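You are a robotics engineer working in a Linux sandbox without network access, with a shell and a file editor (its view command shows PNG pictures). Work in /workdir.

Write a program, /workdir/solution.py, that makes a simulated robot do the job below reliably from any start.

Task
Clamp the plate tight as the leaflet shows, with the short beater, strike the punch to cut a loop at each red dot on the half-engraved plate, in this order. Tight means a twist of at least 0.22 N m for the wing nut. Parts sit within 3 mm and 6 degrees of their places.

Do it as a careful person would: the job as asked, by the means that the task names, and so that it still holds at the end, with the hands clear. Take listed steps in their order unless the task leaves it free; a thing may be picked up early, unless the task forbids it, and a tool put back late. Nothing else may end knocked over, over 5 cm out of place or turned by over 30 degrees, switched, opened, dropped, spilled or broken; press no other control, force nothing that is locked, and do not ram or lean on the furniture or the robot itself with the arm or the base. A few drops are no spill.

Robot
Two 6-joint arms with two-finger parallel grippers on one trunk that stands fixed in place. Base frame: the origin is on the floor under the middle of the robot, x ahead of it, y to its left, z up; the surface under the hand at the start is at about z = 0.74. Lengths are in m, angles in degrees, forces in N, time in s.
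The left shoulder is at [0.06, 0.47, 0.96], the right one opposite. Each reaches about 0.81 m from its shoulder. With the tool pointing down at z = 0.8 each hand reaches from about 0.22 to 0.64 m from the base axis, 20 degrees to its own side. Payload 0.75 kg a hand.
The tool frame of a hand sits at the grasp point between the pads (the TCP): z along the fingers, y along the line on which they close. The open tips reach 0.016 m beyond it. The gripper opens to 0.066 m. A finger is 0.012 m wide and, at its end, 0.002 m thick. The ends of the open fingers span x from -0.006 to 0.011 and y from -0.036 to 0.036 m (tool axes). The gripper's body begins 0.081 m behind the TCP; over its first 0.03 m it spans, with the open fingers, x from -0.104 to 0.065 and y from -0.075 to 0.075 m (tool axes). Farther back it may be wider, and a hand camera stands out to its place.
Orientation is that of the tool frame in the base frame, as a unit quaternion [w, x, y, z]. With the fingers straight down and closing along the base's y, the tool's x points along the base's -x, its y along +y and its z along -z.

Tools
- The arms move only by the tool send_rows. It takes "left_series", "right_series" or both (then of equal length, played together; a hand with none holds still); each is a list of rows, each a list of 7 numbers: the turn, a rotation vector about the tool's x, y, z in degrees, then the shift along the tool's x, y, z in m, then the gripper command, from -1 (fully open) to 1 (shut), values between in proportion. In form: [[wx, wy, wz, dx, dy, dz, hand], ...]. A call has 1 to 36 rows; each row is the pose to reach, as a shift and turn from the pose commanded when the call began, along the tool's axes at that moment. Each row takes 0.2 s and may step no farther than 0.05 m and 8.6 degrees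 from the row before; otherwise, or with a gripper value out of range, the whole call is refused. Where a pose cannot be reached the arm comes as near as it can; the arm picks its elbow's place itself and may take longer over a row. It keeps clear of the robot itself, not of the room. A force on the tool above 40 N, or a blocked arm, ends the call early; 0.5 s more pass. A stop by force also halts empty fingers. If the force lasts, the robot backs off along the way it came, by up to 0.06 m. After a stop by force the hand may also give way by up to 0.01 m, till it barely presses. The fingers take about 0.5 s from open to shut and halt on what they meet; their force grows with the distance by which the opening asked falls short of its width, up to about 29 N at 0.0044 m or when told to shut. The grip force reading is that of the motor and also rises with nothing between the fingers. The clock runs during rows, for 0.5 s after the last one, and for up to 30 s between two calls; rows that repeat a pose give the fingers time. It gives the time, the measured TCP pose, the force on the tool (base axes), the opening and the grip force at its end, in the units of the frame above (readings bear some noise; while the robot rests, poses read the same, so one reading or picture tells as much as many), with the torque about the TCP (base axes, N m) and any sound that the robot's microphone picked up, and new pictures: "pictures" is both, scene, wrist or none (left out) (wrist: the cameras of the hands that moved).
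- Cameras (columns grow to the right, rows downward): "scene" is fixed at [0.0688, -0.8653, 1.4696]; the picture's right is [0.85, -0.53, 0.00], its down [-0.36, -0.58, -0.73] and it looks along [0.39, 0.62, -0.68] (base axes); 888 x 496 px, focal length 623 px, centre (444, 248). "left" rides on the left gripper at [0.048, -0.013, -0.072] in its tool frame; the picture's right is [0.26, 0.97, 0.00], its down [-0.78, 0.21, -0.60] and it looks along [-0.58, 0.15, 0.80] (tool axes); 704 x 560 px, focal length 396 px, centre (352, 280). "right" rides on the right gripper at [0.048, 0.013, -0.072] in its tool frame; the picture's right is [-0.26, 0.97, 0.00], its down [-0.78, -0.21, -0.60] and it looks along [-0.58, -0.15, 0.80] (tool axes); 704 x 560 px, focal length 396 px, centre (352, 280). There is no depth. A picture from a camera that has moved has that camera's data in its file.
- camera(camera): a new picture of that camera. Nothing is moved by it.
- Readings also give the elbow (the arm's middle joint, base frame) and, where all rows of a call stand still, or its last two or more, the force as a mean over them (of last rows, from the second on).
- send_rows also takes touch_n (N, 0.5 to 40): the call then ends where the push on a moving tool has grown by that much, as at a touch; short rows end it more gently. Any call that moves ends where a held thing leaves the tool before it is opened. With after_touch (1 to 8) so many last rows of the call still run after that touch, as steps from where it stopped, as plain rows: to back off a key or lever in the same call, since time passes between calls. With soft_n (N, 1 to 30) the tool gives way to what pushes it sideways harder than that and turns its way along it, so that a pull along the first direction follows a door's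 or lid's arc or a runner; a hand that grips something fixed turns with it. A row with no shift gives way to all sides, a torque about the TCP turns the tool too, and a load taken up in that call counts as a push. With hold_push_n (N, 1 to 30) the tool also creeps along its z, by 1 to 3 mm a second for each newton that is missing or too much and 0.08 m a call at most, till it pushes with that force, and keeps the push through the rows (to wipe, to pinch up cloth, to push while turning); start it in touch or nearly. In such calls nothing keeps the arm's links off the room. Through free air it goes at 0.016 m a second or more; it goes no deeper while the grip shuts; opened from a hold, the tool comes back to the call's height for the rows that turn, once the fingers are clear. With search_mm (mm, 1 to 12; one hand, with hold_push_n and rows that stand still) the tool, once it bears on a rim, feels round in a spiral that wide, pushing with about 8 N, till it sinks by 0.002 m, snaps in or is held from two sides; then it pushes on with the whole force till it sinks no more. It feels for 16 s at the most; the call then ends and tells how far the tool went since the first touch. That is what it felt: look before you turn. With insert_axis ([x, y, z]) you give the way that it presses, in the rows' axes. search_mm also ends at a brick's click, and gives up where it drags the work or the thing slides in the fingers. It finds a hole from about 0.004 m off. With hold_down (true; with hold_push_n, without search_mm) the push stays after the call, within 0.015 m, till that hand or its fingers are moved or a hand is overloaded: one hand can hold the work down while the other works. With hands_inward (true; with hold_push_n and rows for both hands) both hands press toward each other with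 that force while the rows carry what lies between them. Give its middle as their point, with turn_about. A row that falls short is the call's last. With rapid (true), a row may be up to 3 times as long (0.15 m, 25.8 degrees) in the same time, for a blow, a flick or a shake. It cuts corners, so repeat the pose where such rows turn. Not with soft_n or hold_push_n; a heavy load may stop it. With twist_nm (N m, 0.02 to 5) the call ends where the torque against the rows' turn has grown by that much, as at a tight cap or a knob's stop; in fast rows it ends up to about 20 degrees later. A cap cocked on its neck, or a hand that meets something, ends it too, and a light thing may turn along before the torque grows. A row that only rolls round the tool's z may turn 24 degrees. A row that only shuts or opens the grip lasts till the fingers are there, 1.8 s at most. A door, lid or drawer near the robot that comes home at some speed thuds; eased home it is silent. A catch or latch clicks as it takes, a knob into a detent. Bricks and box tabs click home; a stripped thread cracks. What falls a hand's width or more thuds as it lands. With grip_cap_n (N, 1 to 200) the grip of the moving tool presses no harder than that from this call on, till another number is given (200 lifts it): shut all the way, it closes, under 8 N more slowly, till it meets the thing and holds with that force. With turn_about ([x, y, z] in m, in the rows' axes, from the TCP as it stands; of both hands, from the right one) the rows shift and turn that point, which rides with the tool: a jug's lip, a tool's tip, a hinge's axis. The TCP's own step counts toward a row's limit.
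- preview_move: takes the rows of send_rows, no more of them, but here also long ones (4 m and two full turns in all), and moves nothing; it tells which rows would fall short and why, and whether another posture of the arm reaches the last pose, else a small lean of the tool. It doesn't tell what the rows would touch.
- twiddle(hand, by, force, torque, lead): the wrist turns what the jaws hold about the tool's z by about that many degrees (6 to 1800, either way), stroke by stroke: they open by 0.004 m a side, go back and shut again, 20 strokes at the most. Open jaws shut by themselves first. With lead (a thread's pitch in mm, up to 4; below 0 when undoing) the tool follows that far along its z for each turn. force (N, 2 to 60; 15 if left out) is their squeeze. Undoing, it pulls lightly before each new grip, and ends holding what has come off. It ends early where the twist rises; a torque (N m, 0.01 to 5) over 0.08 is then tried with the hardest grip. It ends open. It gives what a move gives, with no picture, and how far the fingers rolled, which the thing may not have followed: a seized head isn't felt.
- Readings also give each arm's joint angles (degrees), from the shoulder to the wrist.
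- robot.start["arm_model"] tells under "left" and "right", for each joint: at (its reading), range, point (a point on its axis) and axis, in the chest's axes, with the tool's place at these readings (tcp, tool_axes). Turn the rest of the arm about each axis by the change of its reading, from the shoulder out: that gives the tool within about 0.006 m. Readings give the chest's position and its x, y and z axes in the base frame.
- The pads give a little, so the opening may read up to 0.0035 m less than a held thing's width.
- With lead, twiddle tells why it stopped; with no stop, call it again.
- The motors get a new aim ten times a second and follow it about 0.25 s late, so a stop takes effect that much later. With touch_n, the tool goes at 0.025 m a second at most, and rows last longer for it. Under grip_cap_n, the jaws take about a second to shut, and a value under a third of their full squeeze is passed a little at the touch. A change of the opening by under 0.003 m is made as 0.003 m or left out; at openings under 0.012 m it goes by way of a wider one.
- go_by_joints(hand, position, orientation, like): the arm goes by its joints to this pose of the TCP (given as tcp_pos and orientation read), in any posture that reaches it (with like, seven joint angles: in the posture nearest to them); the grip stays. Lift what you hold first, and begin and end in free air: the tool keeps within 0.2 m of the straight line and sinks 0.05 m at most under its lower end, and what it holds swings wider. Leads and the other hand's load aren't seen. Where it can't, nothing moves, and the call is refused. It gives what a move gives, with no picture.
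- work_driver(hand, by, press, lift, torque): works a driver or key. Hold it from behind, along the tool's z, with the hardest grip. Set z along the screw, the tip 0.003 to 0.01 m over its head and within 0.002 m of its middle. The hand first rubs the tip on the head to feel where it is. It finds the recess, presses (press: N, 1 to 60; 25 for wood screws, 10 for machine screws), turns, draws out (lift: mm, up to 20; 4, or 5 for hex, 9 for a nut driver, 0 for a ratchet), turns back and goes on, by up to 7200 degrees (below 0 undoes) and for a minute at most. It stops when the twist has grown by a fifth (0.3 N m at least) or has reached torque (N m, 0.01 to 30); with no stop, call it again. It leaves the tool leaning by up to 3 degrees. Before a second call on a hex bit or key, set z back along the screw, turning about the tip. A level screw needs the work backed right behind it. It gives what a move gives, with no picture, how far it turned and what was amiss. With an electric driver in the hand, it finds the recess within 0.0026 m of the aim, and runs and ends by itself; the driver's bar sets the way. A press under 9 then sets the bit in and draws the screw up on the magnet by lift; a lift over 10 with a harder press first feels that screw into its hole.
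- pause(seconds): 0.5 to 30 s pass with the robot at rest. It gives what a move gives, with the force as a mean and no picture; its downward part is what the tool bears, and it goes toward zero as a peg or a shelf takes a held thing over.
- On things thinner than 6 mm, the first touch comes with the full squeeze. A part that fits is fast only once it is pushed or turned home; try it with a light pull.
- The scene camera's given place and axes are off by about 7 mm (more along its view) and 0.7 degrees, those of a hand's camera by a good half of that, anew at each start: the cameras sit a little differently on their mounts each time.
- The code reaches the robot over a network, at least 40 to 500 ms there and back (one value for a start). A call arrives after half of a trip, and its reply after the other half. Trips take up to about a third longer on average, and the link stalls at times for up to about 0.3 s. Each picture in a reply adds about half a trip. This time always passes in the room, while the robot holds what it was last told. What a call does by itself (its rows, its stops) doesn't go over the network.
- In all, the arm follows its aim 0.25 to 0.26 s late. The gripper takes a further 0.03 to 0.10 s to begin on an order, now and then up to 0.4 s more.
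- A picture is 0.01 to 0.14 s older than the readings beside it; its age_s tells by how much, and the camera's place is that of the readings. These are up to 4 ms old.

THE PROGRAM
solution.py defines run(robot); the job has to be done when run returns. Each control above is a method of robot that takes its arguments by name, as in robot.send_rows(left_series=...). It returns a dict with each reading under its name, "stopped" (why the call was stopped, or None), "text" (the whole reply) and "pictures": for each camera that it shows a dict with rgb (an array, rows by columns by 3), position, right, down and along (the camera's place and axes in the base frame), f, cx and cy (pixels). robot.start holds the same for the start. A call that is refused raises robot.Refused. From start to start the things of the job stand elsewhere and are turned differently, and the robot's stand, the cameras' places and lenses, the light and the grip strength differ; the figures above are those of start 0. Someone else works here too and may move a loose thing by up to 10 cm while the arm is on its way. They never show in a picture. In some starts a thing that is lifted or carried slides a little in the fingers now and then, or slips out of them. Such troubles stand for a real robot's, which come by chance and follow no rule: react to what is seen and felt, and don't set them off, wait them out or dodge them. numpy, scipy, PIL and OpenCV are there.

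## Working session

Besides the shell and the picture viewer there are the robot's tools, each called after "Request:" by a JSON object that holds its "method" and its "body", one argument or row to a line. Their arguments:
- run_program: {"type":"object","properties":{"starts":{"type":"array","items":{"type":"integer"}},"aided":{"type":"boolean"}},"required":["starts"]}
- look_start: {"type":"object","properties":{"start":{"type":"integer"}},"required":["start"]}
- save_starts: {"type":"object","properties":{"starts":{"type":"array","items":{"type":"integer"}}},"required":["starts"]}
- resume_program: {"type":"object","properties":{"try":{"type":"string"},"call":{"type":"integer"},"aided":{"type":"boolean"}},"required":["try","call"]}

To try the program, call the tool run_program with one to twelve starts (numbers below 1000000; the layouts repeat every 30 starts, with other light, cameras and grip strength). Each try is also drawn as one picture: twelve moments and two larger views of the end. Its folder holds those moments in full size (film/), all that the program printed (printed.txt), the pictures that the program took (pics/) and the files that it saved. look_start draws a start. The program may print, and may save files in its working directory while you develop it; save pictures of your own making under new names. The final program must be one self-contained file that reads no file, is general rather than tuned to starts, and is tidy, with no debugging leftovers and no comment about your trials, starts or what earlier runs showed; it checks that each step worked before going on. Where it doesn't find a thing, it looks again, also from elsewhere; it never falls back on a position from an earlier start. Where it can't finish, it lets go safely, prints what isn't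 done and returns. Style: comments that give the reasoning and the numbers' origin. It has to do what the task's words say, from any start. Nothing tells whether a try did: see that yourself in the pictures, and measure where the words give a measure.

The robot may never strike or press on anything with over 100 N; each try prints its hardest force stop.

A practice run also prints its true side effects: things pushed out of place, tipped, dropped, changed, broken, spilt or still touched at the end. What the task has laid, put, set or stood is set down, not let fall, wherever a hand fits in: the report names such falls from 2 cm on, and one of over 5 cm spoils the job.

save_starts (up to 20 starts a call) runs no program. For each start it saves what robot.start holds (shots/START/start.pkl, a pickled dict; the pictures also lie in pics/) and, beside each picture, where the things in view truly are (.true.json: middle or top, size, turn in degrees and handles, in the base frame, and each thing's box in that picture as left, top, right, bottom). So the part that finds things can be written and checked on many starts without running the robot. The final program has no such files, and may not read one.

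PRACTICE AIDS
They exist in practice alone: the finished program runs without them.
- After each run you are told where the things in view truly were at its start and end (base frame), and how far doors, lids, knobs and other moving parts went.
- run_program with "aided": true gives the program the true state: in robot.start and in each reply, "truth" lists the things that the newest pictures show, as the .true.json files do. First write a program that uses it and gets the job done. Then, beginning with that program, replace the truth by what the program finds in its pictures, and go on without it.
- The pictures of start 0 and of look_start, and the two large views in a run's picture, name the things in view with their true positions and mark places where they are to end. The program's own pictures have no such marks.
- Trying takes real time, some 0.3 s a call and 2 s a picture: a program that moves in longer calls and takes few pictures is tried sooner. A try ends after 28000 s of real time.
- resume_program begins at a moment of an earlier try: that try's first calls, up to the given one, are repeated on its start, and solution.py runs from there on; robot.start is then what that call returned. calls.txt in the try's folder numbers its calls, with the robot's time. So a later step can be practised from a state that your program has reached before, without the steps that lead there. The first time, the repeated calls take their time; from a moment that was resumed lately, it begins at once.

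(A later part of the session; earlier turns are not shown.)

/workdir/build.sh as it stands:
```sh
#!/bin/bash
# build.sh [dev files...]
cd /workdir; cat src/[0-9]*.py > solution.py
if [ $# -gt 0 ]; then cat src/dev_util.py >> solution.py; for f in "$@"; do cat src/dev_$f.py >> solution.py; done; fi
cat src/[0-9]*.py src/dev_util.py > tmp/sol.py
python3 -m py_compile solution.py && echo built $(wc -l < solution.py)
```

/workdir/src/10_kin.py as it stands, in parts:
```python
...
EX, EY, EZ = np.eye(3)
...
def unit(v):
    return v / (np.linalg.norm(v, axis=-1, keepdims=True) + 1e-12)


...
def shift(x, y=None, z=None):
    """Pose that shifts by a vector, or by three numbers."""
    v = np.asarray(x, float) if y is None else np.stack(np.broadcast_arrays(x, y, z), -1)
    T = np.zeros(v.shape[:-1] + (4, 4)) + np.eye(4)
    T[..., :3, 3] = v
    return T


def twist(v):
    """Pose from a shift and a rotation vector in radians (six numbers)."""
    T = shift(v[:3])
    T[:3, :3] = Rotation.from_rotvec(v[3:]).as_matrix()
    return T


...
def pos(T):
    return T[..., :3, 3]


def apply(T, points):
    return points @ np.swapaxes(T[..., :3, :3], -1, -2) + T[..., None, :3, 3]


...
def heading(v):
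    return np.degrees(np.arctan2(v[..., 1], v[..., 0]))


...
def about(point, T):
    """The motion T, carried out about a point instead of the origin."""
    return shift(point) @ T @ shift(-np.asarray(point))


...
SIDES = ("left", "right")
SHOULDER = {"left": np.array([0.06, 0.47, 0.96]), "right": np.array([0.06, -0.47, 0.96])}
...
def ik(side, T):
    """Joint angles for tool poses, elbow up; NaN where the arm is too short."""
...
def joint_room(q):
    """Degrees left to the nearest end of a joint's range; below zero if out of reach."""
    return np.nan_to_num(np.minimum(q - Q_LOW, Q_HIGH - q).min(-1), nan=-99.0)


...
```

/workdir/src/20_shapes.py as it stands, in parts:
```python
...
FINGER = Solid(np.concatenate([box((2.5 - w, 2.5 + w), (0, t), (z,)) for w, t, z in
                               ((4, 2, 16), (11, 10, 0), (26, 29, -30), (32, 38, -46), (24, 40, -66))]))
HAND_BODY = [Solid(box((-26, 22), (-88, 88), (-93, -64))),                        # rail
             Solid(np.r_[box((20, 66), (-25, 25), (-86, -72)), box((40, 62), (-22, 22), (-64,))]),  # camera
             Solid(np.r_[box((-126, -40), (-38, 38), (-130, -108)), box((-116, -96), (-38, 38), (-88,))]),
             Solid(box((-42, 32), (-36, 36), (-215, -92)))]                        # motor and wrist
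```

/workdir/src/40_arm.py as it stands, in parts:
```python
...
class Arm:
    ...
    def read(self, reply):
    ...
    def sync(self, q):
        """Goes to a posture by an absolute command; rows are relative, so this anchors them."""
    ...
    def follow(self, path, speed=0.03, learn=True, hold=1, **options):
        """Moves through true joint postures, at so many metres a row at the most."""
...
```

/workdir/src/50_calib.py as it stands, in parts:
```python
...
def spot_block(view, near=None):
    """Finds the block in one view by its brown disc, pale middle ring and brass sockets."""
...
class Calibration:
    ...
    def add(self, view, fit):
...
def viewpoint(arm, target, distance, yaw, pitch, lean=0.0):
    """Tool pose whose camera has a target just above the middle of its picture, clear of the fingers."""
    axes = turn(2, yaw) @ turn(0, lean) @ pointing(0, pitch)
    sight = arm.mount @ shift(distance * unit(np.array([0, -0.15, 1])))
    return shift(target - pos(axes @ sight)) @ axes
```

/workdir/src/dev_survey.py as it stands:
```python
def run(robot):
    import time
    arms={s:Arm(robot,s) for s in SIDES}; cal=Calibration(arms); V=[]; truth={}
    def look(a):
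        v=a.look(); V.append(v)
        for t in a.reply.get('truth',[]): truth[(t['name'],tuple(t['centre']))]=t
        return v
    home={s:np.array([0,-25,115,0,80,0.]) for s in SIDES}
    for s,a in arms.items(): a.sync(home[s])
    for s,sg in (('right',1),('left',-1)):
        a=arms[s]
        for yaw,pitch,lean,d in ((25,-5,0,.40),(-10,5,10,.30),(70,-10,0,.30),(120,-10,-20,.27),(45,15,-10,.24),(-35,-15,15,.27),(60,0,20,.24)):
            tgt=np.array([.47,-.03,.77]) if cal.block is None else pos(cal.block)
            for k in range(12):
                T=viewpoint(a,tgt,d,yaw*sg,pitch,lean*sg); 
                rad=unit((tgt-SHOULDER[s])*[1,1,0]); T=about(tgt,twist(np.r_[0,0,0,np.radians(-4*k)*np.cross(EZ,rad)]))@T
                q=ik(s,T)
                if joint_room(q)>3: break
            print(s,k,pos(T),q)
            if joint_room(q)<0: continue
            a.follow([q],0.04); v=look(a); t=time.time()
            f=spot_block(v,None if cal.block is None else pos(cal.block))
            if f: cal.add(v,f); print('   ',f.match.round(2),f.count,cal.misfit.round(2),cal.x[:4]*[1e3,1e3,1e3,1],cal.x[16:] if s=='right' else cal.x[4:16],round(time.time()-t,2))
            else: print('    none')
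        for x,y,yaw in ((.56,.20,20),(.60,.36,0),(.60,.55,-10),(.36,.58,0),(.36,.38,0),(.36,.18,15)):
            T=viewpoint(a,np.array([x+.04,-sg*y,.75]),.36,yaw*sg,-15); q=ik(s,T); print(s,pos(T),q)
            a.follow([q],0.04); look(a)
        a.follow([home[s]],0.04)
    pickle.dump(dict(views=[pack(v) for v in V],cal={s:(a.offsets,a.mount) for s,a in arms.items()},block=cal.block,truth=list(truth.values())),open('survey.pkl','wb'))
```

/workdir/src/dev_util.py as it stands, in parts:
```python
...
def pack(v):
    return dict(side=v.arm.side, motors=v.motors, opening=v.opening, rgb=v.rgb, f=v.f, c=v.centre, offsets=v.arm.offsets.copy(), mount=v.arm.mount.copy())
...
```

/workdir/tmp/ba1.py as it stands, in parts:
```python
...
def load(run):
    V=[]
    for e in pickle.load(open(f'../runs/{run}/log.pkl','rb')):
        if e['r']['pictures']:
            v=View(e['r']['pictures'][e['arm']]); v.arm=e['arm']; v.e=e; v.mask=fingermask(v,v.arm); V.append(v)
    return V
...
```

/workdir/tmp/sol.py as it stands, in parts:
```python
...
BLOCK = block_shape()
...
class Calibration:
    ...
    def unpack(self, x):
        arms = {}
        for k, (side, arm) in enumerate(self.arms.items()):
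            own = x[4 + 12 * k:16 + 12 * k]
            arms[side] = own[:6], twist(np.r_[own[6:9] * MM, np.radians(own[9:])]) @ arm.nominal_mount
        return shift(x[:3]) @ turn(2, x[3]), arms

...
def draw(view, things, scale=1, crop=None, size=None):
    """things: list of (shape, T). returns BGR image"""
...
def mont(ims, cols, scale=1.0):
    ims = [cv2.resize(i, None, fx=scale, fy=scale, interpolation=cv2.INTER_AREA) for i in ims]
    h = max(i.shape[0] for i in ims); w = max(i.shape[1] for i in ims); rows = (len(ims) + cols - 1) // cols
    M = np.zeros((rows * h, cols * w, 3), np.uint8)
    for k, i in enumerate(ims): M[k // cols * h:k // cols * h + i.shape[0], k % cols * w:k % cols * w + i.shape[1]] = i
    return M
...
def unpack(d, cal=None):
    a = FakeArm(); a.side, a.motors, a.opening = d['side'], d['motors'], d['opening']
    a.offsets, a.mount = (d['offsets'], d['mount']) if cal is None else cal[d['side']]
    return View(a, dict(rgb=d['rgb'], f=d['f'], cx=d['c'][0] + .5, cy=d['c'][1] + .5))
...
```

View /workdir/start0/pics/000_scene.png

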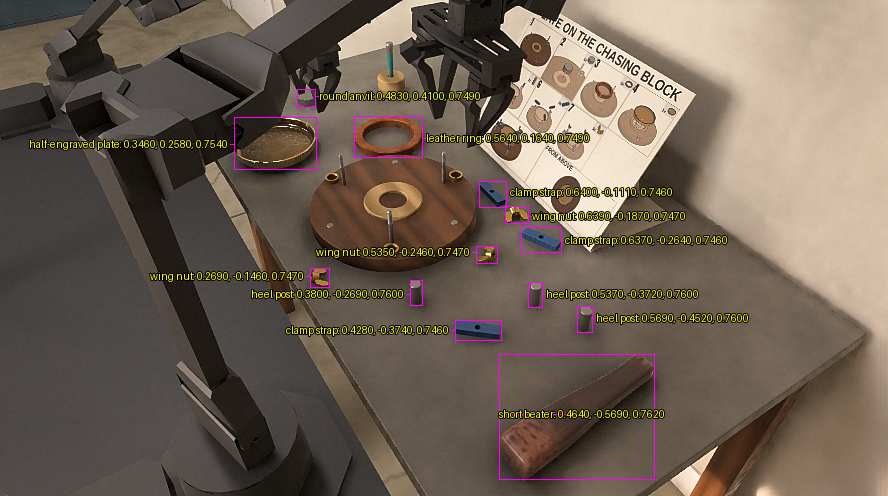

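Request:
{"method": "run_program", "body": {
  "starts": [0,24],
  "aided": true
}}

```text
start 0: the program crashed; ended at 40 s after 16 calls; force stops 0; side effects: none; picture: runs/010_start0/film.png
truly, at the start (base frame, m): round anvil middle [0.483, 0.41, 0.749], turned 123.0 degrees; leather ring middle [0.564, 0.164, 0.749], turned -102.0 degrees; half-engraved plate middle [0.346, 0.258, 0.754], turned 12.0 degrees; heel post middle [0.38, -0.269, 0.76], turned 9.0 degrees; clamp strap middle [0.64, -0.111, 0.746], turned -93.0 degrees; heel post middle [0.537, -0.372, 0.76], turned -109.0 degrees; clamp strap middle [0.428, -0.374, 0.746], turned -41.0 degrees; heel post middle [0.569, -0.452, 0.76], turned 179.0 degrees; clamp strap middle [0.637, -0.264, 0.746], turned 113.0 degrees; wing nut middle [0.639, -0.187, 0.747], turned -19.0 degrees; wing nut middle [0.269, -0.146, 0.747], turned 73.0 degrees; wing nut middle [0.535, -0.246, 0.747], turned -152.0 degrees; short beater middle [0.464, -0.569, 0.762], turned -176.0 degrees
truly, at the end (base frame, m): round anvil middle [0.483, 0.41, 0.749], turned 123.0 degrees; leather ring middle [0.564, 0.164, 0.749], turned -102.0 degrees; half-engraved plate middle [0.346, 0.258, 0.754], turned 12.0 degrees; heel post middle [0.38, -0.269, 0.76], turned 9.0 degrees; clamp strap middle [0.64, -0.111, 0.746], turned -93.0 degrees; heel post middle [0.537, -0.372, 0.76], turned -109.0 degrees; clamp strap middle [0.428, -0.374, 0.746], turned -41.0 degrees; heel post middle [0.569, -0.452, 0.76], turned 179.0 degrees; clamp strap middle [0.637, -0.264, 0.746], turned 113.0 degrees; wing nut middle [0.639, -0.187, 0.747], turned -19.0 degrees; wing nut middle [0.269, -0.146, 0.747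], turned 73.0 degrees; wing nut middle [0.535, -0.246, 0.747], turned -152.0 degrees; short beater middle [0.464, -0.569, 0.762], turned -176.0 degrees; leaflet middle [0.801, -0.128, 0.873], turned -94.0 degrees; teal punch middle [0.669, 0.343, 0.806], turned -96.0 degrees
1.18  2.    1.22  2.05  2.13  2.02 -0.14  0.19  0.01] 0.23
right 0 [ 0.41 -0.1   0.98] [ 48.38  41.54  42.89  -3.8  104.84 -22.3 ]
    0.87 404 0.37 [444.77 -57.83 770.03  -0.93] [-0.    0.08 -0.06  1.2   2.06  1.14  2.36  2.26  1.84 -0.2   0.13  0.01] 0.23
right 0 [ 0.4  -0.13  0.93] [ 51.88  17.44  94.39 -20.5   54.95 -56.44]
    0.79 513 0.56 [447.08 -57.86 769.96  -0.54] [ 0.   -0.02 -0.38  1.15  2.24  0.75  0.91  0.62  4.41 -0.09  0.3   0.01] 0.29
right 0 [ 0.35 -0.1   0.89] [ 56.91  20.87  96.7  -16.34  50.65  19.68]
    0.87 498 0.61 [447.3  -58.2  769.97  -0.59] [ 0.    0.08 -0.43  1.1   2.23  0.83  0.91  0.86  3.71 -0.09  0.34  0.01] 0.27
right 0 [ 0.41 -0.07  0.95] [42.4  28.96 71.59 19.18 69.2  70.16]
    0.9 428 0.62 [447.56 -58.02 769.99  -0.62] [ 0.    0.08 -0.44  1.1   2.22  0.84  0.69  0.69  3.68 -0.1   0.37  0.01] 0.19
right 0 [ 0.45 -0.13  0.91] [ 34.68  42.64  55.35  18.01  90.82 -26.45]
    none
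right [ 0.55 -0.19  1.02] [29.26   nan   nan   nan   nan   nan]
  r = _umath_linalg.det(a, signature=signature)
Traceback (most recent call last):
  File "solution.py", line 756, in run
    a.follow([q],0.04); look(a)
    ~~~~~~~~^^^^^^^^^^
  File "solution.py", line 582, in follow
    span = untwist(inv(fk(self.side, q)) @ fk(self.side, goal))
  File "solution.py", line 56, in untwist
    return np.concatenate([pos(T), Rotation.from_matrix(T[..., :3, :3]).as_rotvec()], -1)
                                   ~~~~~~~~~~~~~~~~~~~~^^^^^^^^^^^^^^^^
  File "scipy/spatial/transform/_rotation.pyx", line 1159, in scipy.spatial.transform._rotation.Rotation.from_matrix
numpy.linalg.LinAlgError: SVD did not converge

start 24: the program crashed; ended at 40 s after 16 calls; force stops 0; side effects: none; picture: runs/010_start24/film.png
truly, at the start (base frame, m): round anvil middle [0.444, 0.498, 0.749], turned 166.0 degrees; leather ring middle [0.608, 0.298, 0.749], turned 88.0 degrees; half-engraved plate middle [0.401, 0.306, 0.754], turned -86.0 degrees; heel post middle [0.63, -0.24, 0.76], turned 43.0 degrees; clamp strap middle [0.525, -0.321, 0.746], turned -131.0 degrees; heel post middle [0.616, -0.181, 0.76], turned -90.0 degrees; clamp strap middle [0.375, -0.129, 0.746], turned 111.0 degrees; heel post middle [0.492, -0.12, 0.76], turned -177.0 degrees; clamp strap middle [0.54, -0.217, 0.746], turned -175.0 degrees; wing nut middle [0.688, -0.365, 0.747], turned 100.0 degrees; wing nut middle [0.372, -0.195, 0.747], turned 180.0 degrees; wing nut middle [0.649, -0.116, 0.747], turned 126.0 degrees; short beater middle [0.525, -0.476, 0.762], turned 150.0 degrees
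truly, at the end (base frame, m): round anvil middle [0.444, 0.498, 0.749], turned 166.0 degrees; leather ring middle [0.608, 0.298, 0.749], turned 88.0 degrees; half-engraved plate middle [0.401, 0.306, 0.754], turned -86.0 degrees; clamp strap middle [0.525, -0.321, 0.746], turned -131.0 degrees; heel post middle [0.616, -0.181, 0.76], turned -90.0 degrees; clamp strap middle [0.375, -0.129, 0.746], turned 111.0 degrees; heel post middle [0.492, -0.12, 0.76], turned -177.0 degrees; clamp strap middle [0.54, -0.217, 0.746], turned -175.0 degrees; wing nut middle [0.372, -0.195, 0.747], turned 180.0 degrees; short beater middle [0.525, -0.476, 0.762], turned 150.0 degrees; teal punch middle [0.565, 0.454, 0.806], turned -52.0 degrees; leaflet middle [0.829, 0.051, 0.873], turned -94.0 degrees; punch stand middle [0.564, 0.456, 0.761], turned -52.0 degrees
 -0.82  0.53  0.93  0.16 -2.23 -2.23  0.11 -0.19  0.01] 0.24
right 3 [ 0.44 -0.03  0.96] [ 50.27  53.51  24.01  -3.77  99.88 -20.08]
    0.76 420 0.41 [506.44  38.49 769.94  -0.2 ] [-0.   -0.01 -0.08 -0.71  0.7   0.77  2.06 -3.09 -2.99 -0.04 -0.3   0.01] 0.27
right 0 [ 0.46 -0.04  0.93] [ 52.9   39.94  58.03 -18.24  68.36 -60.6 ]
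    0.71 502 0.46 [506.27  37.63 769.92  -0.27] [ 0.   -0.01 -0.22 -0.69  0.94  0.83  2.14 -3.6  -2.26 -0.09 -0.4   0.01] 0.22
right 0 [ 0.41 -0.    0.88] [ 57.37  43.43  59.02 -13.96  65.37  15.54]
    0.79 482 0.45 [506.11  37.51 769.92  -0.24] [ 0.    0.01 -0.25 -0.68  0.98  0.8   2.11 -3.53 -2.33 -0.06 -0.39  0.01] 0.16
right 2 [0.45 0.02 0.94] [45.45 45.61 45.79 18.95 69.34 73.56]
    0.83 441 0.45 [506.1   37.88 769.99  -0.25] [ 0.    0.06 -0.33 -0.67  0.99  0.79  1.96 -3.4  -2.46 -0.05 -0.37  0.01] 0.17
right 3 [ 0.48 -0.05  0.89] [ 38.07  55.18  35.64  20.78  85.46 -24.99]
    none
right [ 0.54 -0.18  1.01] [29.63   nan   nan   nan   nan   nan]
  r = _umath_linalg.det(a, signature=signature)
Traceback (most recent call last):
  File "solution.py", line 756, in run
    a.follow([q],0.04); look(a)
    ~~~~~~~~^^^^^^^^^^
  File "solution.py", line 582, in follow
    span = untwist(inv(fk(self.side, q)) @ fk(self.side, goal))
  File "solution.py", line 56, in untwist
    return np.concatenate([pos(T), Rotation.from_matrix(T[..., :3, :3]).as_rotvec()], -1)
                                   ~~~~~~~~~~~~~~~~~~~~^^^^^^^^^^^^^^^^
  File "scipy/spatial/transform/_rotation.pyx", line 1159, in scipy.spatial.transform._rotation.Rotation.from_matrix
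numpy.linalg.LinAlgError: SVD did not converge
```

```bash
cd /workdir; python3 - <<'E'
import re
s=open('src/dev_survey.py').read()
s=s.replace("""            T=viewpoint(a,np.array([x+.04,-sg*y,.75]),.36,yaw*sg,-15); q=ik(s,T); print(s,pos(T),q)
""","""            for pitch in range(-15,40,3):
                tg=np.array([x+.04,-sg*y,.75]); T=viewpoint(a,tg,.36,heading(tg-SHOULDER[s]),pitch); q=ik(s,T)
                if joint_room(q)>3: break
            print(s,pitch,pos(T),q)
            if joint_room(q)<0: continue
""")
open('src/dev_survey.py','w').write(s)
E
./build.sh survey; cat runs/010_start0/printed.txt | head -20; ls runs/010_start0 runs/010_start0/pics
```

```text
built 762
right 1 [ 0.34 -0.06  1.06] [ 54.74  32.29  43.59   2.   104.48  30.17]
    0.88 416 0.2 [447.75 -55.33 770.03   0.23] [ 0.    0.12  0.08  1.39  1.84  0.05 -0.04 -0.02  0.74 -0.    0.02  0.  ] 0.31
right 0 [ 0.34 -0.05  0.96] [56.46 24.14 76.7  -0.67 68.01 67.09]
    0.89 475 0.36 [445.19 -58.06 770.03  -1.03] [ 0.    0.04 -0.05  1.18  2.    1.22  2.05  2.13  2.02 -0.14  0.19  0.01] 0.23
right 0 [ 0.41 -0.1   0.98] [ 48.38  41.54  42.89  -3.8  104.84 -22.3 ]
    0.87 404 0.37 [444.77 -57.83 770.03  -0.93] [-0.    0.08 -0.06  1.2   2.06  1.14  2.36  2.26  1.84 -0.2   0.13  0.01] 0.23
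right 0 [ 0.4  -0.13  0.93] [ 51.88  17.44  94.39 -20.5   54.95 -56.44]
    0.79 513 0.56 [447.08 -57.86 769.96  -0.54] [ 0.   -0.02 -0.38  1.15  2.24  0.75  0.91  0.62  4.41 -0.09  0.3   0.01] 0.29
right 0 [ 0.35 -0.1   0.89] [ 56.91  20.87  96.7  -16.34  50.65  19.68]
    0.87 498 0.61 [447.3  -58.2  769.97  -0.59] [ 0.    0.08 -0.43  1.1   2.23  0.83  0.91  0.86  3.71 -0.09  0.34  0.01] 0.27
right 0 [ 0.41 -0.07  0.95] [42.4  28.96 71.59 19.18 69.2  70.16]
    0.9 428 0.62 [447.56 -58.02 769.99  -0.62] [ 0.    0.08 -0.44  1.1   2.22  0.84  0.69  0.69  3.68 -0.1   0.37  0.01] 0.19
right 0 [ 0.45 -0.13  0.91] [ 34.68  42.64  55.35  18.01  90.82 -26.45]
    none
right [ 0.55 -0.19  1.02] [29.26   nan   nan   nan   nan   nan]
numpy/linalg/_linalg.py:2431: RuntimeWarning: invalid value encountered in det
  r = _umath_linalg.det(a, signature=signature)
Traceback (most recent call last):
runs/010_start0:
calls.txt
film
film.png
pics
printed.txt
solution.py

runs/010_start0/pics:
000_left.json
000_left.png
000_right.json
000_right.png
000_scene.json
000_scene.png
005_right.json
005_right.png
007_right.json
007_right.png
010_right.json
010_right.png
013_right.json
013_right.png
016_right.json
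016_right.png
019_right.json
019_right.png
022_right.json
022_right.png
```

Request:
{"method": "run_program", "body": {
  "starts": [0,24],
  "aided": true
}}

```text
start 0: the program ran to its end; ended at 122 s after 56 calls; force stops 0; side effects: none; picture: runs/011_start0/film.png
truly, at the start (base frame, m): round anvil middle [0.483, 0.41, 0.749], turned 123.0 degrees; leather ring middle [0.564, 0.164, 0.749], turned -102.0 degrees; half-engraved plate middle [0.346, 0.258, 0.754], turned 12.0 degrees; heel post middle [0.38, -0.269, 0.76], turned 9.0 degrees; clamp strap middle [0.64, -0.111, 0.746], turned -93.0 degrees; heel post middle [0.537, -0.372, 0.76], turned -109.0 degrees; clamp strap middle [0.428, -0.374, 0.746], turned -41.0 degrees; heel post middle [0.569, -0.452, 0.76], turned 179.0 degrees; clamp strap middle [0.637, -0.264, 0.746], turned 113.0 degrees; wing nut middle [0.639, -0.187, 0.747], turned -19.0 degrees; wing nut middle [0.269, -0.146, 0.747], turned 73.0 degrees; wing nut middle [0.535, -0.246, 0.747], turned -152.0 degrees; short beater middle [0.464, -0.569, 0.762], turned -176.0 degrees
truly, at the end (base frame, m): round anvil middle [0.483, 0.41, 0.749], turned 123.0 degrees; leather ring middle [0.564, 0.164, 0.749], turned -102.0 degrees; half-engraved plate middle [0.346, 0.258, 0.754], turned 12.0 degrees; heel post middle [0.38, -0.269, 0.76], turned 9.0 degrees; clamp strap middle [0.64, -0.111, 0.746], turned -93.0 degrees; heel post middle [0.537, -0.372, 0.76], turned -109.0 degrees; clamp strap middle [0.428, -0.374, 0.746], turned -41.0 degrees; heel post middle [0.569, -0.452, 0.76], turned 179.0 degrees; clamp strap middle [0.637, -0.264, 0.746], turned 113.0 degrees; wing nut middle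 [0.639, -0.187, 0.747], turned -19.0 degrees; wing nut middle [0.269, -0.146, 0.747], turned 73.0 degrees; wing nut middle [0.535, -0.246, 0.747], turned -152.0 degrees; short beater middle [0.464, -0.569, 0.762], turned -176.0 degrees
 0.87 492 0.59 [447.31 -58.36 769.98  -0.58] [ 0.    0.05 -0.39  1.08  2.23  0.85  0.95  0.86  3.8  -0.11  0.34  0.01] 0.19
right 0 [ 0.41 -0.07  0.95] [42.37 28.92 71.63 19.19 69.2  70.13]
    0.9 427 0.61 [447.64 -57.9  770.06  -0.58] [ 0.    0.11 -0.47  1.08  2.23  0.82  0.74  0.71  3.63 -0.11  0.36  0.01] 0.23
right 0 [ 0.45 -0.13  0.91] [ 34.69  42.68  55.26  18.01  90.86 -26.44]
    none
right -6 [ 0.51 -0.21  1.01] [ 29.75  43.08  33.18   0.35 109.72   3.29]
right -6 [ 0.55 -0.35  1.01] [ 14.01  37.65  43.04   0.35 105.3    3.34]
right -9 [ 0.57 -0.51  1.01] [ -4.7   46.97  25.33   0.55 116.69   3.36]
right -15 [ 0.37 -0.54  1.02] [-13.23   1.95  96.42   1.22  96.58   4.68]
right -15 [ 0.35 -0.36  1.02] [19.6   0.91 97.7   1.24 96.34  4.75]
right -15 [ 0.35 -0.19  1.02] [ 44.24  19.43  72.28   1.   103.25   3.88]
left 2 [ 0.31 -0.01  1.05] [-61.66  44.35  23.37  -1.98 108.37 -37.18]
    0.88 367 0.65 [450.43 -60.75 770.11  -0.96] [ 0.05 -0.06 -0.    0.03  0.3  -2.03  2.35  2.07  0.89  0.07 -0.07 -0.02] 0.47
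left 1 [ 0.34 -0.06  0.95] [-62.84  43.07  45.65   2.54  76.32 -73.56]
    0.88 470 0.64 [450.76 -60.96 770.09  -0.99] [-0.11 -0.01  0.07  0.03  0.11 -2.09  1.81  3.85 -0.06  0.04 -0.04 -0.02] 0.34
left 3 [0.38 0.01 0.96] [-55.77  45.45  38.91   2.89  93.34  14.16]
    0.92 418 0.66 [451.1  -61.4  770.16  -0.91] [-0.23 -0.1   0.01 -0.01  0.3  -2.28  0.35  3.44  1.41 -0.02 -0.18 -0.02] 0.28
left 0 [0.4  0.02 0.93] [-59.32  36.67  63.14  19.85  68.7   53.51]
    0.85 506 0.7 [451.09 -61.58 770.15  -0.76] [-0.27 -0.08  0.09 -0.04  0.19 -2.44  0.25  3.26  0.92 -0.06 -0.25 -0.02] 0.29
left 0 [ 0.36 -0.02  0.88] [-63.75  41.45  62.17  15.39  65.8  -22.47]
    0.83 481 0.7 [450.95 -61.55 770.16  -0.65] [-0.3  -0.07  0.13 -0.    0.15 -2.57  0.29  3.3   0.57  0.01 -0.24 -0.02] 0.19
left 1 [ 0.41 -0.05  0.95] [-51.1   47.24  40.93 -16.77  74.52 -81.53]
    0.92 433 0.69 [450.78 -61.46 770.2   -0.58] [-0.28 -0.06  0.12 -0.03  0.17 -2.61  0.28  3.02  0.46 -0.03 -0.24 -0.02] 0.26
left 2 [0.44 0.02 0.9 ] [-43.17  53.16  38.16 -20.59  87.05  19.  ]
    none
left -6 [0.51 0.21 1.01] [-30.05  41.27  37.51  -0.38 107.21  -3.58]
left -9 [0.56 0.34 1.01] [-14.16  47.05  26.14  -0.59 115.79  -3.63]
left -9 [0.57 0.51 1.01] [  4.41  44.17  31.58  -0.59 113.23  -3.64]
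left -15 [0.36 0.53 1.02] [12.77  1.41 97.95 -1.34 95.58 -5.11]
left -15 [0.35 0.36 1.02] [-20.06   0.37  99.22  -1.36  95.35  -5.19]
left -15 [0.34 0.19 1.02] [-44.6   18.7   74.26  -1.09 102.01  -4.22]

start 24: the program ran to its end; ended at 121 s after 56 calls; force stops 0; side effects: none; picture: runs/011_start24/film.png
truly, at the start (base frame, m): round anvil middle [0.444, 0.498, 0.749], turned 166.0 degrees; leather ring middle [0.608, 0.298, 0.749], turned 88.0 degrees; half-engraved plate middle [0.401, 0.306, 0.754], turned -86.0 degrees; heel post middle [0.63, -0.24, 0.76], turned 43.0 degrees; clamp strap middle [0.525, -0.321, 0.746], turned -131.0 degrees; heel post middle [0.616, -0.181, 0.76], turned -90.0 degrees; clamp strap middle [0.375, -0.129, 0.746], turned 111.0 degrees; heel post middle [0.492, -0.12, 0.76], turned -177.0 degrees; clamp strap middle [0.54, -0.217, 0.746], turned -175.0 degrees; wing nut middle [0.688, -0.365, 0.747], turned 100.0 degrees; wing nut middle [0.372, -0.195, 0.747], turned 180.0 degrees; wing nut middle [0.649, -0.116, 0.747], turned 126.0 degrees; short beater middle [0.525, -0.476, 0.762], turned 150.0 degrees
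truly, at the end (base frame, m): round anvil middle [0.444, 0.498, 0.749], turned 166.0 degrees; leather ring middle [0.608, 0.298, 0.749], turned 88.0 degrees; half-engraved plate middle [0.401, 0.306, 0.754], turned -86.0 degrees; heel post middle [0.63, -0.24, 0.76], turned 43.0 degrees; clamp strap middle [0.525, -0.321, 0.746], turned -131.0 degrees; heel post middle [0.616, -0.181, 0.76], turned -90.0 degrees; clamp strap middle [0.375, -0.129, 0.746], turned 111.0 degrees; heel post middle [0.492, -0.12, 0.76], turned -177.0 degrees; clamp strap middle [0.54, -0.217, 0.746], turned -175.0 degrees; wing nut middle [0.688, -0.365, 0.747], turned 100.0 degrees; wing nut middle [0.372, -0.195, 0.747], turned 180.0 degrees; wing nut middle [0.649, -0.116, 0.747], turned 126.0 degrees; short beater middle [0.525, -0.476, 0.762], turned 150.0 degrees; teal punch middle [0.565, 0.454, 0.806], turned -52.0 degrees; punch stand middle [0.564, 0.456, 0.761], turned -52.0 degrees
6  15.47]
    0.79 485 0.39 [506.25  37.   769.96  -0.48] [ 0.   -0.08 -0.23 -0.74  1.08  1.01  2.05 -3.12 -1.61 -0.1  -0.35  0.01] 0.23
right 2 [0.45 0.01 0.94] [45.37 45.28 46.3  19.   69.2  73.42]
    0.83 438 0.43 [506.36  37.64 770.03  -0.41] [ 0.   -0.   -0.31 -0.73  1.04  0.93  1.82 -3.15 -2.02 -0.1  -0.33  0.01] 0.25
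right 3 [ 0.48 -0.05  0.89] [ 37.99  55.25  35.44  20.77  85.61 -25.01]
    none
right -6 [ 0.51 -0.21  1.  ] [ 30.08  41.24  37.91   0.38 106.84   3.61]
right -9 [ 0.56 -0.34  1.01] [ 14.19  46.82  26.95   0.6  115.22   3.66]
right -9 [ 0.57 -0.51  1.01] [ -4.37  44.03  32.18   0.59 112.77   3.67]
right -15 [ 0.36 -0.53  1.01] [-12.72   1.47  98.23   1.35  95.24   5.16]
right -15 [ 0.35 -0.36  1.01] [20.12  0.43 99.49  1.37 95.01  5.23]
right -15 [ 0.34 -0.19  1.01] [ 44.64  18.71  74.57   1.1  101.68   4.26]
left 1 [0.38 0.07 1.05] [-51.14  38.16  33.59  -1.81 108.76 -26.65]
    0.85 393 0.48 [507.72  36.38 770.    -0.55] [ 0.03 -0.28 -0.13 -2.01 -0.66  2.21  1.12  0.91 -1.19  0.05 -0.04  0.02] 0.43
left 0 [0.4  0.03 0.95] [-52.06  35.85  57.73  -0.24  75.25 -62.46]
    0.79 470 0.48 [506.97  37.   770.01  -0.46] [ 0.07 -0.33 -0.19 -1.76 -0.61  2.28  2.26 -0.34 -0.39  0.19  0.11  0.02] 0.26
left 2 [0.45 0.1  0.96] [-45.49  41.54  45.06   4.34  94.51  24.51]
    0.87 418 0.49 [507.09  36.8  770.    -0.49] [ 0.25 -0.26 -0.13 -1.83 -0.75  2.51  3.6  -1.08 -1.16  0.19  0.06  0.02] 0.3
left 0 [0.46 0.11 0.93] [-47.56  28.26  77.99  18.19  58.87  63.25]
    0.77 506 0.49 [506.95  36.8  770.01  -0.43] [ 0.27 -0.26 -0.02 -1.85 -0.85  2.48  3.82 -1.39 -1.7   0.17  0.02  0.02] 0.21
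left 0 [0.42 0.08 0.88] [-51.92  31.11  80.91  14.    54.82 -12.37]
    0.79 496 0.51 [506.75  36.87 770.    -0.36] [ 0.23 -0.23  0.03 -1.81 -0.9   2.39  3.86 -1.28 -2.34  0.25  0.05  0.02] 0.23
left 0 [0.47 0.05 0.94] [-39.9   44.2   46.36 -18.69  79.45 -71.08]
    0.87 420 0.54 [506.94  36.56 770.03  -0.34] [ 0.26 -0.1  -0.07 -1.84 -0.93  2.39  3.71 -1.43 -3.17  0.22  0.07  0.02] 0.23
left 1 [0.5  0.11 0.9 ] [-32.97  57.65  29.05 -18.71  98.34  25.79]
    none
left -6 [0.51 0.21 1.  ] [-29.58  42.33  36.34  -0.33 107.32  -3.09]
left -9 [0.56 0.35 1.01] [-13.69  48.4   24.41  -0.51 116.18  -3.15]
left -9 [0.57 0.51 1.01] [  4.87  45.26  30.36  -0.51 113.36  -3.15]
left -15 [0.37 0.54 1.01] [13.47  2.02 98.07 -1.16 94.86 -4.4 ]
left -15 [0.35 0.36 1.01] [-19.35   0.98  99.35  -1.17  94.62  -4.46]
left -15 [0.35 0.19 1.01] [-44.04  19.29  74.22  -0.94 101.46  -3.64]
```

```bash
cd /workdir; cat > tmp/v1.py <<'E'
import sys; sys.path.insert(0,'tmp')
from sol import *
D=pickle.load(open(sys.argv[1]+'/survey.pkl','rb'))
V=[unpack(d,D['cal']) for d in D['views']]
cv2.imwrite('tmp/a.png',mont([draw(v,[(BLOCK,D['block'])]) for v in V[:13]],4,0.6))
cv2.imwrite('tmp/b.png',mont([draw(v,[(BLOCK,D['block'])]) for v in V[13:]],4,0.6))
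for t in D['truth']: print(t)
E
python3 tmp/v1.py runs/011_start0
```

```text
{'name': 'round anvil', 'centre': [0.483, 0.41, 0.749], 'size': [0.05, 0.05, 0.018], 'yaw': 123.0, 'tilt': 0, 'foot_top_z': [0.74, 0.758]}
{'name': 'leather ring', 'centre': [0.564, 0.164, 0.749], 'size': [0.144, 0.144, 0.018], 'yaw': -102.0, 'tilt': 0, 'foot_top_z': [0.74, 0.758]}
{'name': 'half-engraved plate', 'centre': [0.346, 0.258, 0.754], 'size': [0.171, 0.171, 0.028], 'yaw': 12.0, 'tilt': 0, 'foot_top_z': [0.74, 0.768]}
{'name': 'heel post', 'centre': [0.38, -0.269, 0.76], 'size': [0.018, 0.018, 0.04], 'yaw': 9.0, 'tilt': 0, 'foot_top_z': [0.74, 0.78]}
{'name': 'clamp strap', 'centre': [0.64, -0.111, 0.746], 'size': [0.068, 0.018, 0.012], 'yaw': -93.0, 'tilt': 0, 'foot_top_z': [0.74, 0.752]}
{'name': 'heel post', 'centre': [0.537, -0.372, 0.76], 'size': [0.018, 0.018, 0.04], 'yaw': -109.0, 'tilt': 0, 'foot_top_z': [0.74, 0.78]}
{'name': 'clamp strap', 'centre': [0.428, -0.374, 0.746], 'size': [0.068, 0.018, 0.012], 'yaw': -41.0, 'tilt': 0, 'foot_top_z': [0.74, 0.752]}
{'name': 'heel post', 'centre': [0.569, -0.452, 0.76], 'size': [0.018, 0.018, 0.04], 'yaw': 179.0, 'tilt': 0, 'foot_top_z': [0.74, 0.78]}
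{'name': 'clamp strap', 'centre': [0.637, -0.264, 0.746], 'size': [0.068, 0.018, 0.012], 'yaw': 113.0, 'tilt': 0, 'foot_top_z': [0.74, 0.752]}
{'name': 'wing nut', 'centre': [0.639, -0.187, 0.747], 'size': [0.042, 0.019, 0.026], 'yaw': -19.0, 'tilt': 110, 'foot_top_z': [0.733, 0.76]}
{'name': 'wing nut', 'centre': [0.269, -0.146, 0.747], 'size': [0.042, 0.019, 0.026], 'yaw': 73.0, 'tilt': 110, 'foot_top_z': [0.733, 0.76]}
{'name': 'wing nut', 'centre': [0.535, -0.246, 0.747], 'size': [0.042, 0.019, 0.026], 'yaw': -152.0, 'tilt': 110, 'foot_top_z': [0.733, 0.76]}
{'name': 'short beater', 'centre': [0.464, -0.569, 0.762], 'size': [0.25, 0.056, 0.044], 'yaw': -176.0, 'tilt': 0, 'foot_top_z': [0.74, 0.784]}
{'name': 'teal punch', 'centre': [0.669, 0.343, 0.806], 'size': [0.016, 0.016, 0.12], 'yaw': -96.0, 'tilt': 3, 'foot_top_z': [0.746, 0.866]}
{'name': 'leaflet', 'centre': [0.801, -0.128, 0.873], 'size': [0.42, 0.193, 0.265], 'yaw': -94.0, 'tilt': 0, 'foot_top_z': [0.74, 1.005]}
{'name': 'punch stand', 'centre': [0.67, 0.346, 0.761], 'size': [0.064, 0.064, 0.042], 'yaw': -96.0, 'tilt': 0, 'foot_top_z': [0.74, 0.782]}
```

View /workdir/tmp/a.png

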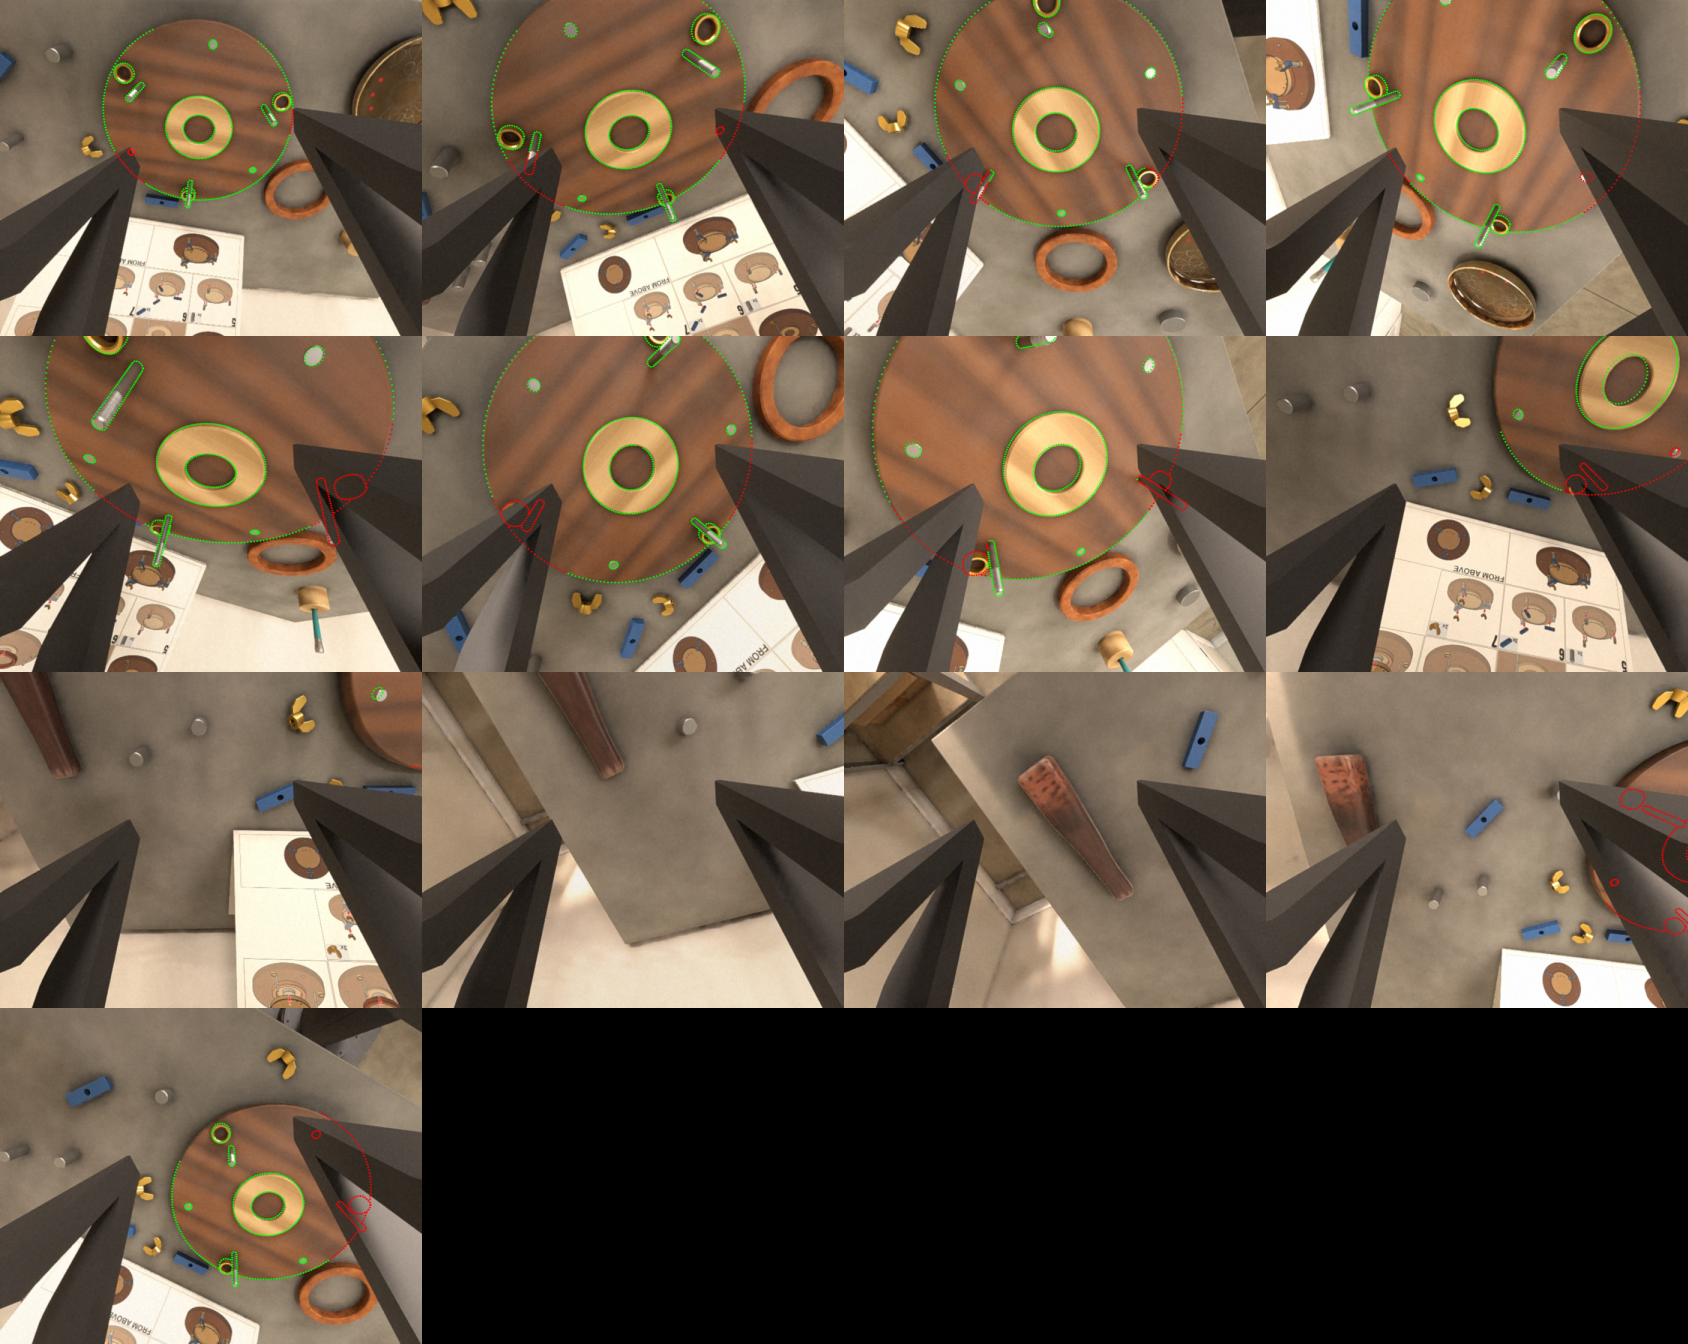

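View /workdir/tmp/b.png

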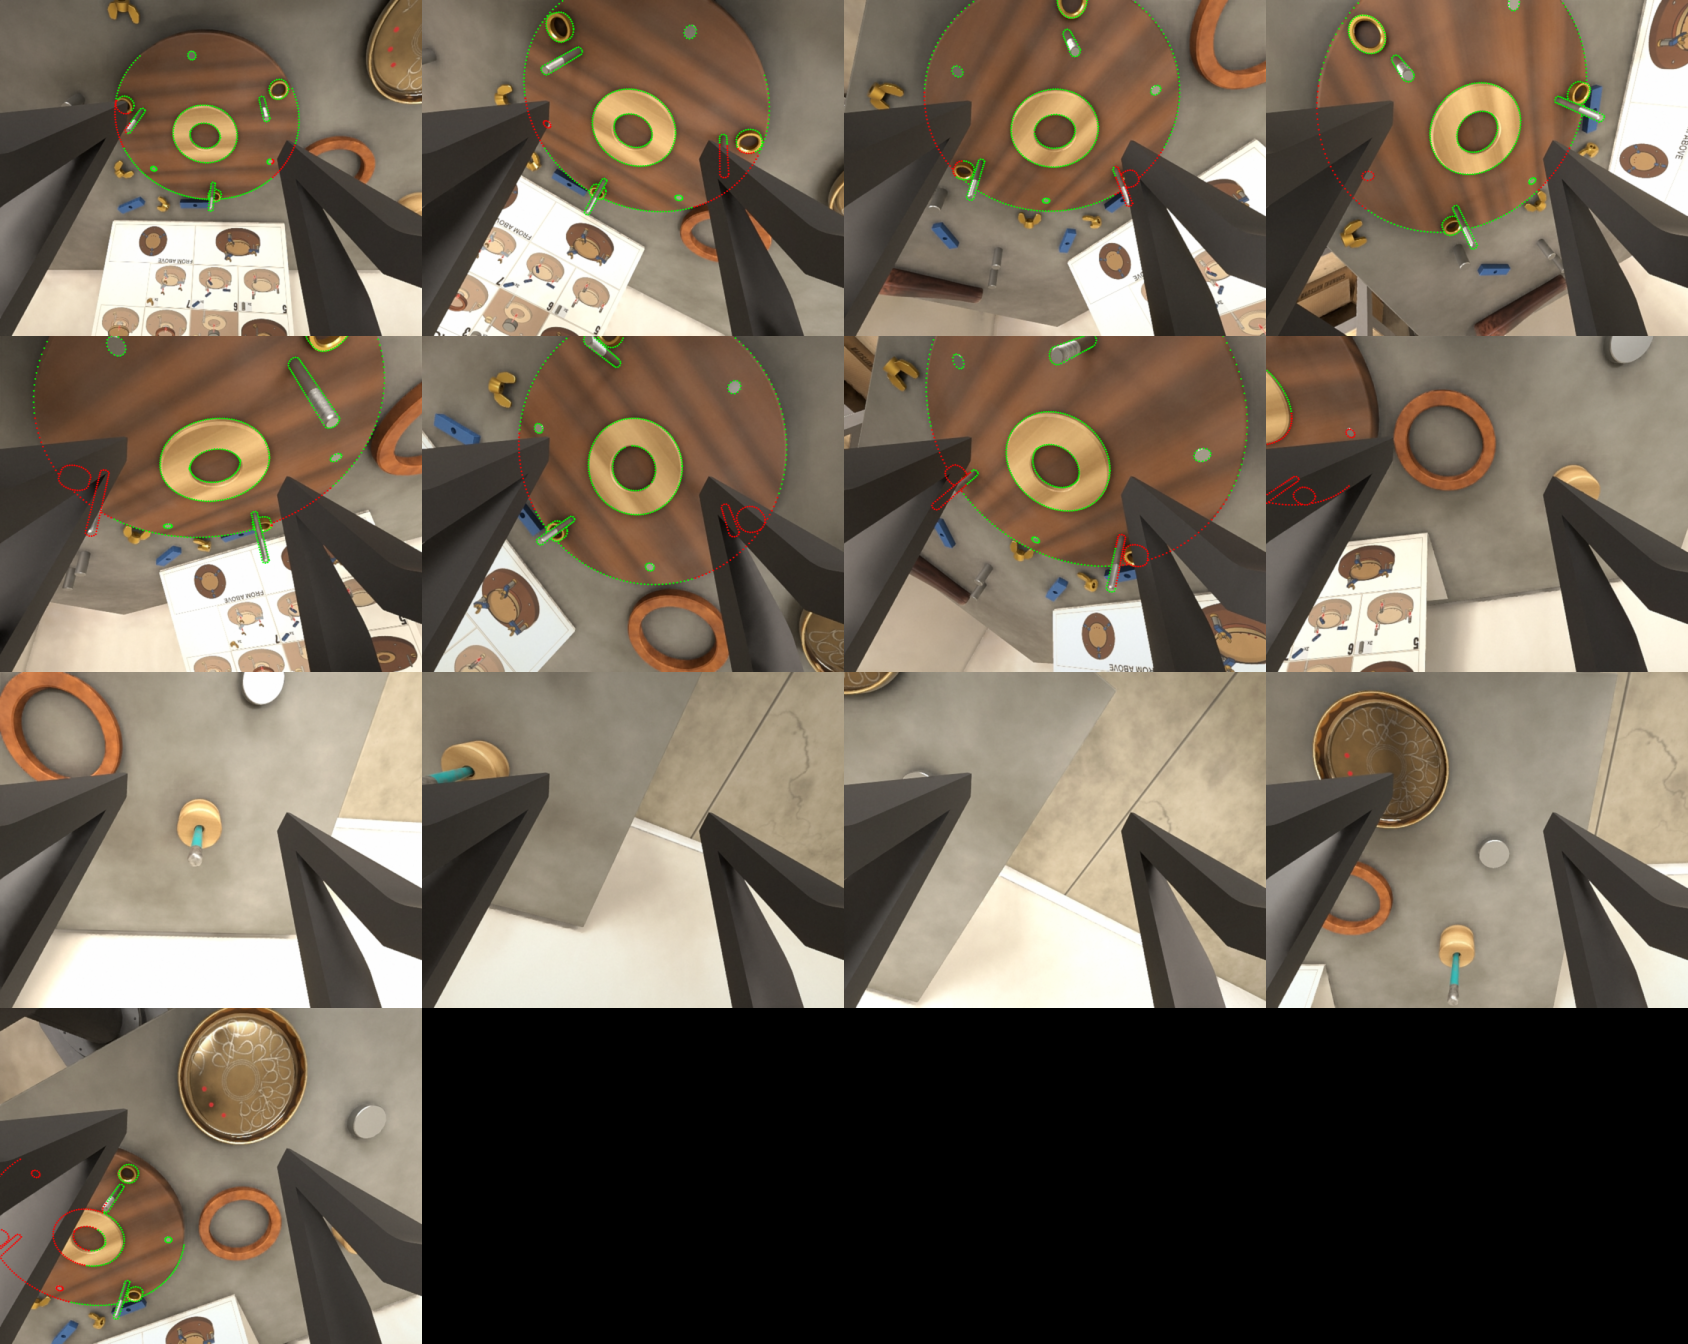

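```bash
cd /workdir; cat >> src/dev_util.py <<'E'
HOME_Q=np.array([0,-25,115,0,80,0.])
def dev_calibrate(robot,V=None):
    arms={s:Arm(robot,s) for s in SIDES}; cal=Calibration(arms); truth={}
    def look(a):
        v=a.look()
        if V is not None: V.append(v)
        for t in a.reply.get('truth',[]): truth[(t['name'],tuple(t['centre']))]=t
        return v
    for t in robot.start.get('truth',[]): truth[(t['name'],tuple(t['centre']))]=t
    for s,a in arms.items(): a.sync(HOME_Q)
    for s,sg in (('right',1),('left',-1)):
        a=arms[s]
        for yaw,pitch,lean,d in ((25,-5,0,.40),(-10,5,10,.30),(120,-10,-20,.27),(45,15,-10,.24),(-35,-15,15,.27)):
            tgt=np.array([.47,-.03,.77]) if cal.block is None else pos(cal.block)
            for k in range(12):
                T=viewpoint(a,tgt,d,yaw*sg,pitch,lean*sg)
                rad=unit((tgt-SHOULDER[s])*[1,1,0]); T=about(tgt,twist(np.r_[0,0,0,np.radians(-4*k)*np.cross(EZ,rad)]))@T
                q=ik(s,T)
                if joint_room(q)>3: break
            if joint_room(q)<0: continue
            a.follow([q],0.04); v=look(a)
            f=spot_block(v,None if cal.block is None else pos(cal.block))
            if f: cal.add(v,f)
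        a.follow([HOME_Q],0.04)
    return arms,cal,truth,look
E
cat > src/dev_close.py <<'E'
def run(robot):
    V=[]; arms,cal,truth,look=dev_calibrate(robot,V); tags=[None]*len(V)
    for s in ('left','right'):
        a=arms[s]
        if s=='left':
            a.follow([ik(s,viewpoint(a,np.array([.6,.35,.75]),.36,-10,-3))],.04); look(a); tags.append(None)
        done={}
        for t in sorted(truth.values(),key=lambda t:np.linalg.norm(np.array(t['centre'])-SHOULDER[s])):
            c=np.array(t['centre']); n=t['name']
            if (c[1]>0.05)!=(s=='left') or n in('leaflet','punch stand') or done.get(n,0)>=(2 if n=='wing nut' else 1): continue
            done[n]=done.get(n,0)+1
            d={'half-engraved plate':.2,'leather ring':.19,'short beater':.26,'teal punch':.21}.get(n,.15)
            h=heading(c-SHOULDER[s])
            for yaw,pitch in ((0,-25),(0,25),(80,-25),(-80,-25),(60,15),(-60,15),(140,-20)):
                T=viewpoint(a,c,d,h+yaw,pitch); q=ik(s,T)
                if joint_room(q)<1: continue
                low=min(apply(T,x.corners)[:,2].min() for x in HAND_BODY+[FINGER])
                if low<.80 : T=shift(0,0,.8-low)@T
                q=ik(s,T); up=ik(s,shift(0,0,.95-T[2,3])@T)
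                if joint_room(q)<1 or joint_room(up)<1: continue
                a.follow([up,q],.04); look(a); tags.append(t); a.follow([up],.04,hold=0)
        a.follow([HOME_Q],.04)
    pickle.dump(dict(views=[pack(v) for v in V],tags=tags,cal={s:(a.offsets,a.mount) for s,a in arms.items()},block=cal.block,truth=list(truth.values())),open('survey.pkl','wb'))
    print(cal.x,cal.misfit)
E
./build.sh close
```

```text
built 778
```

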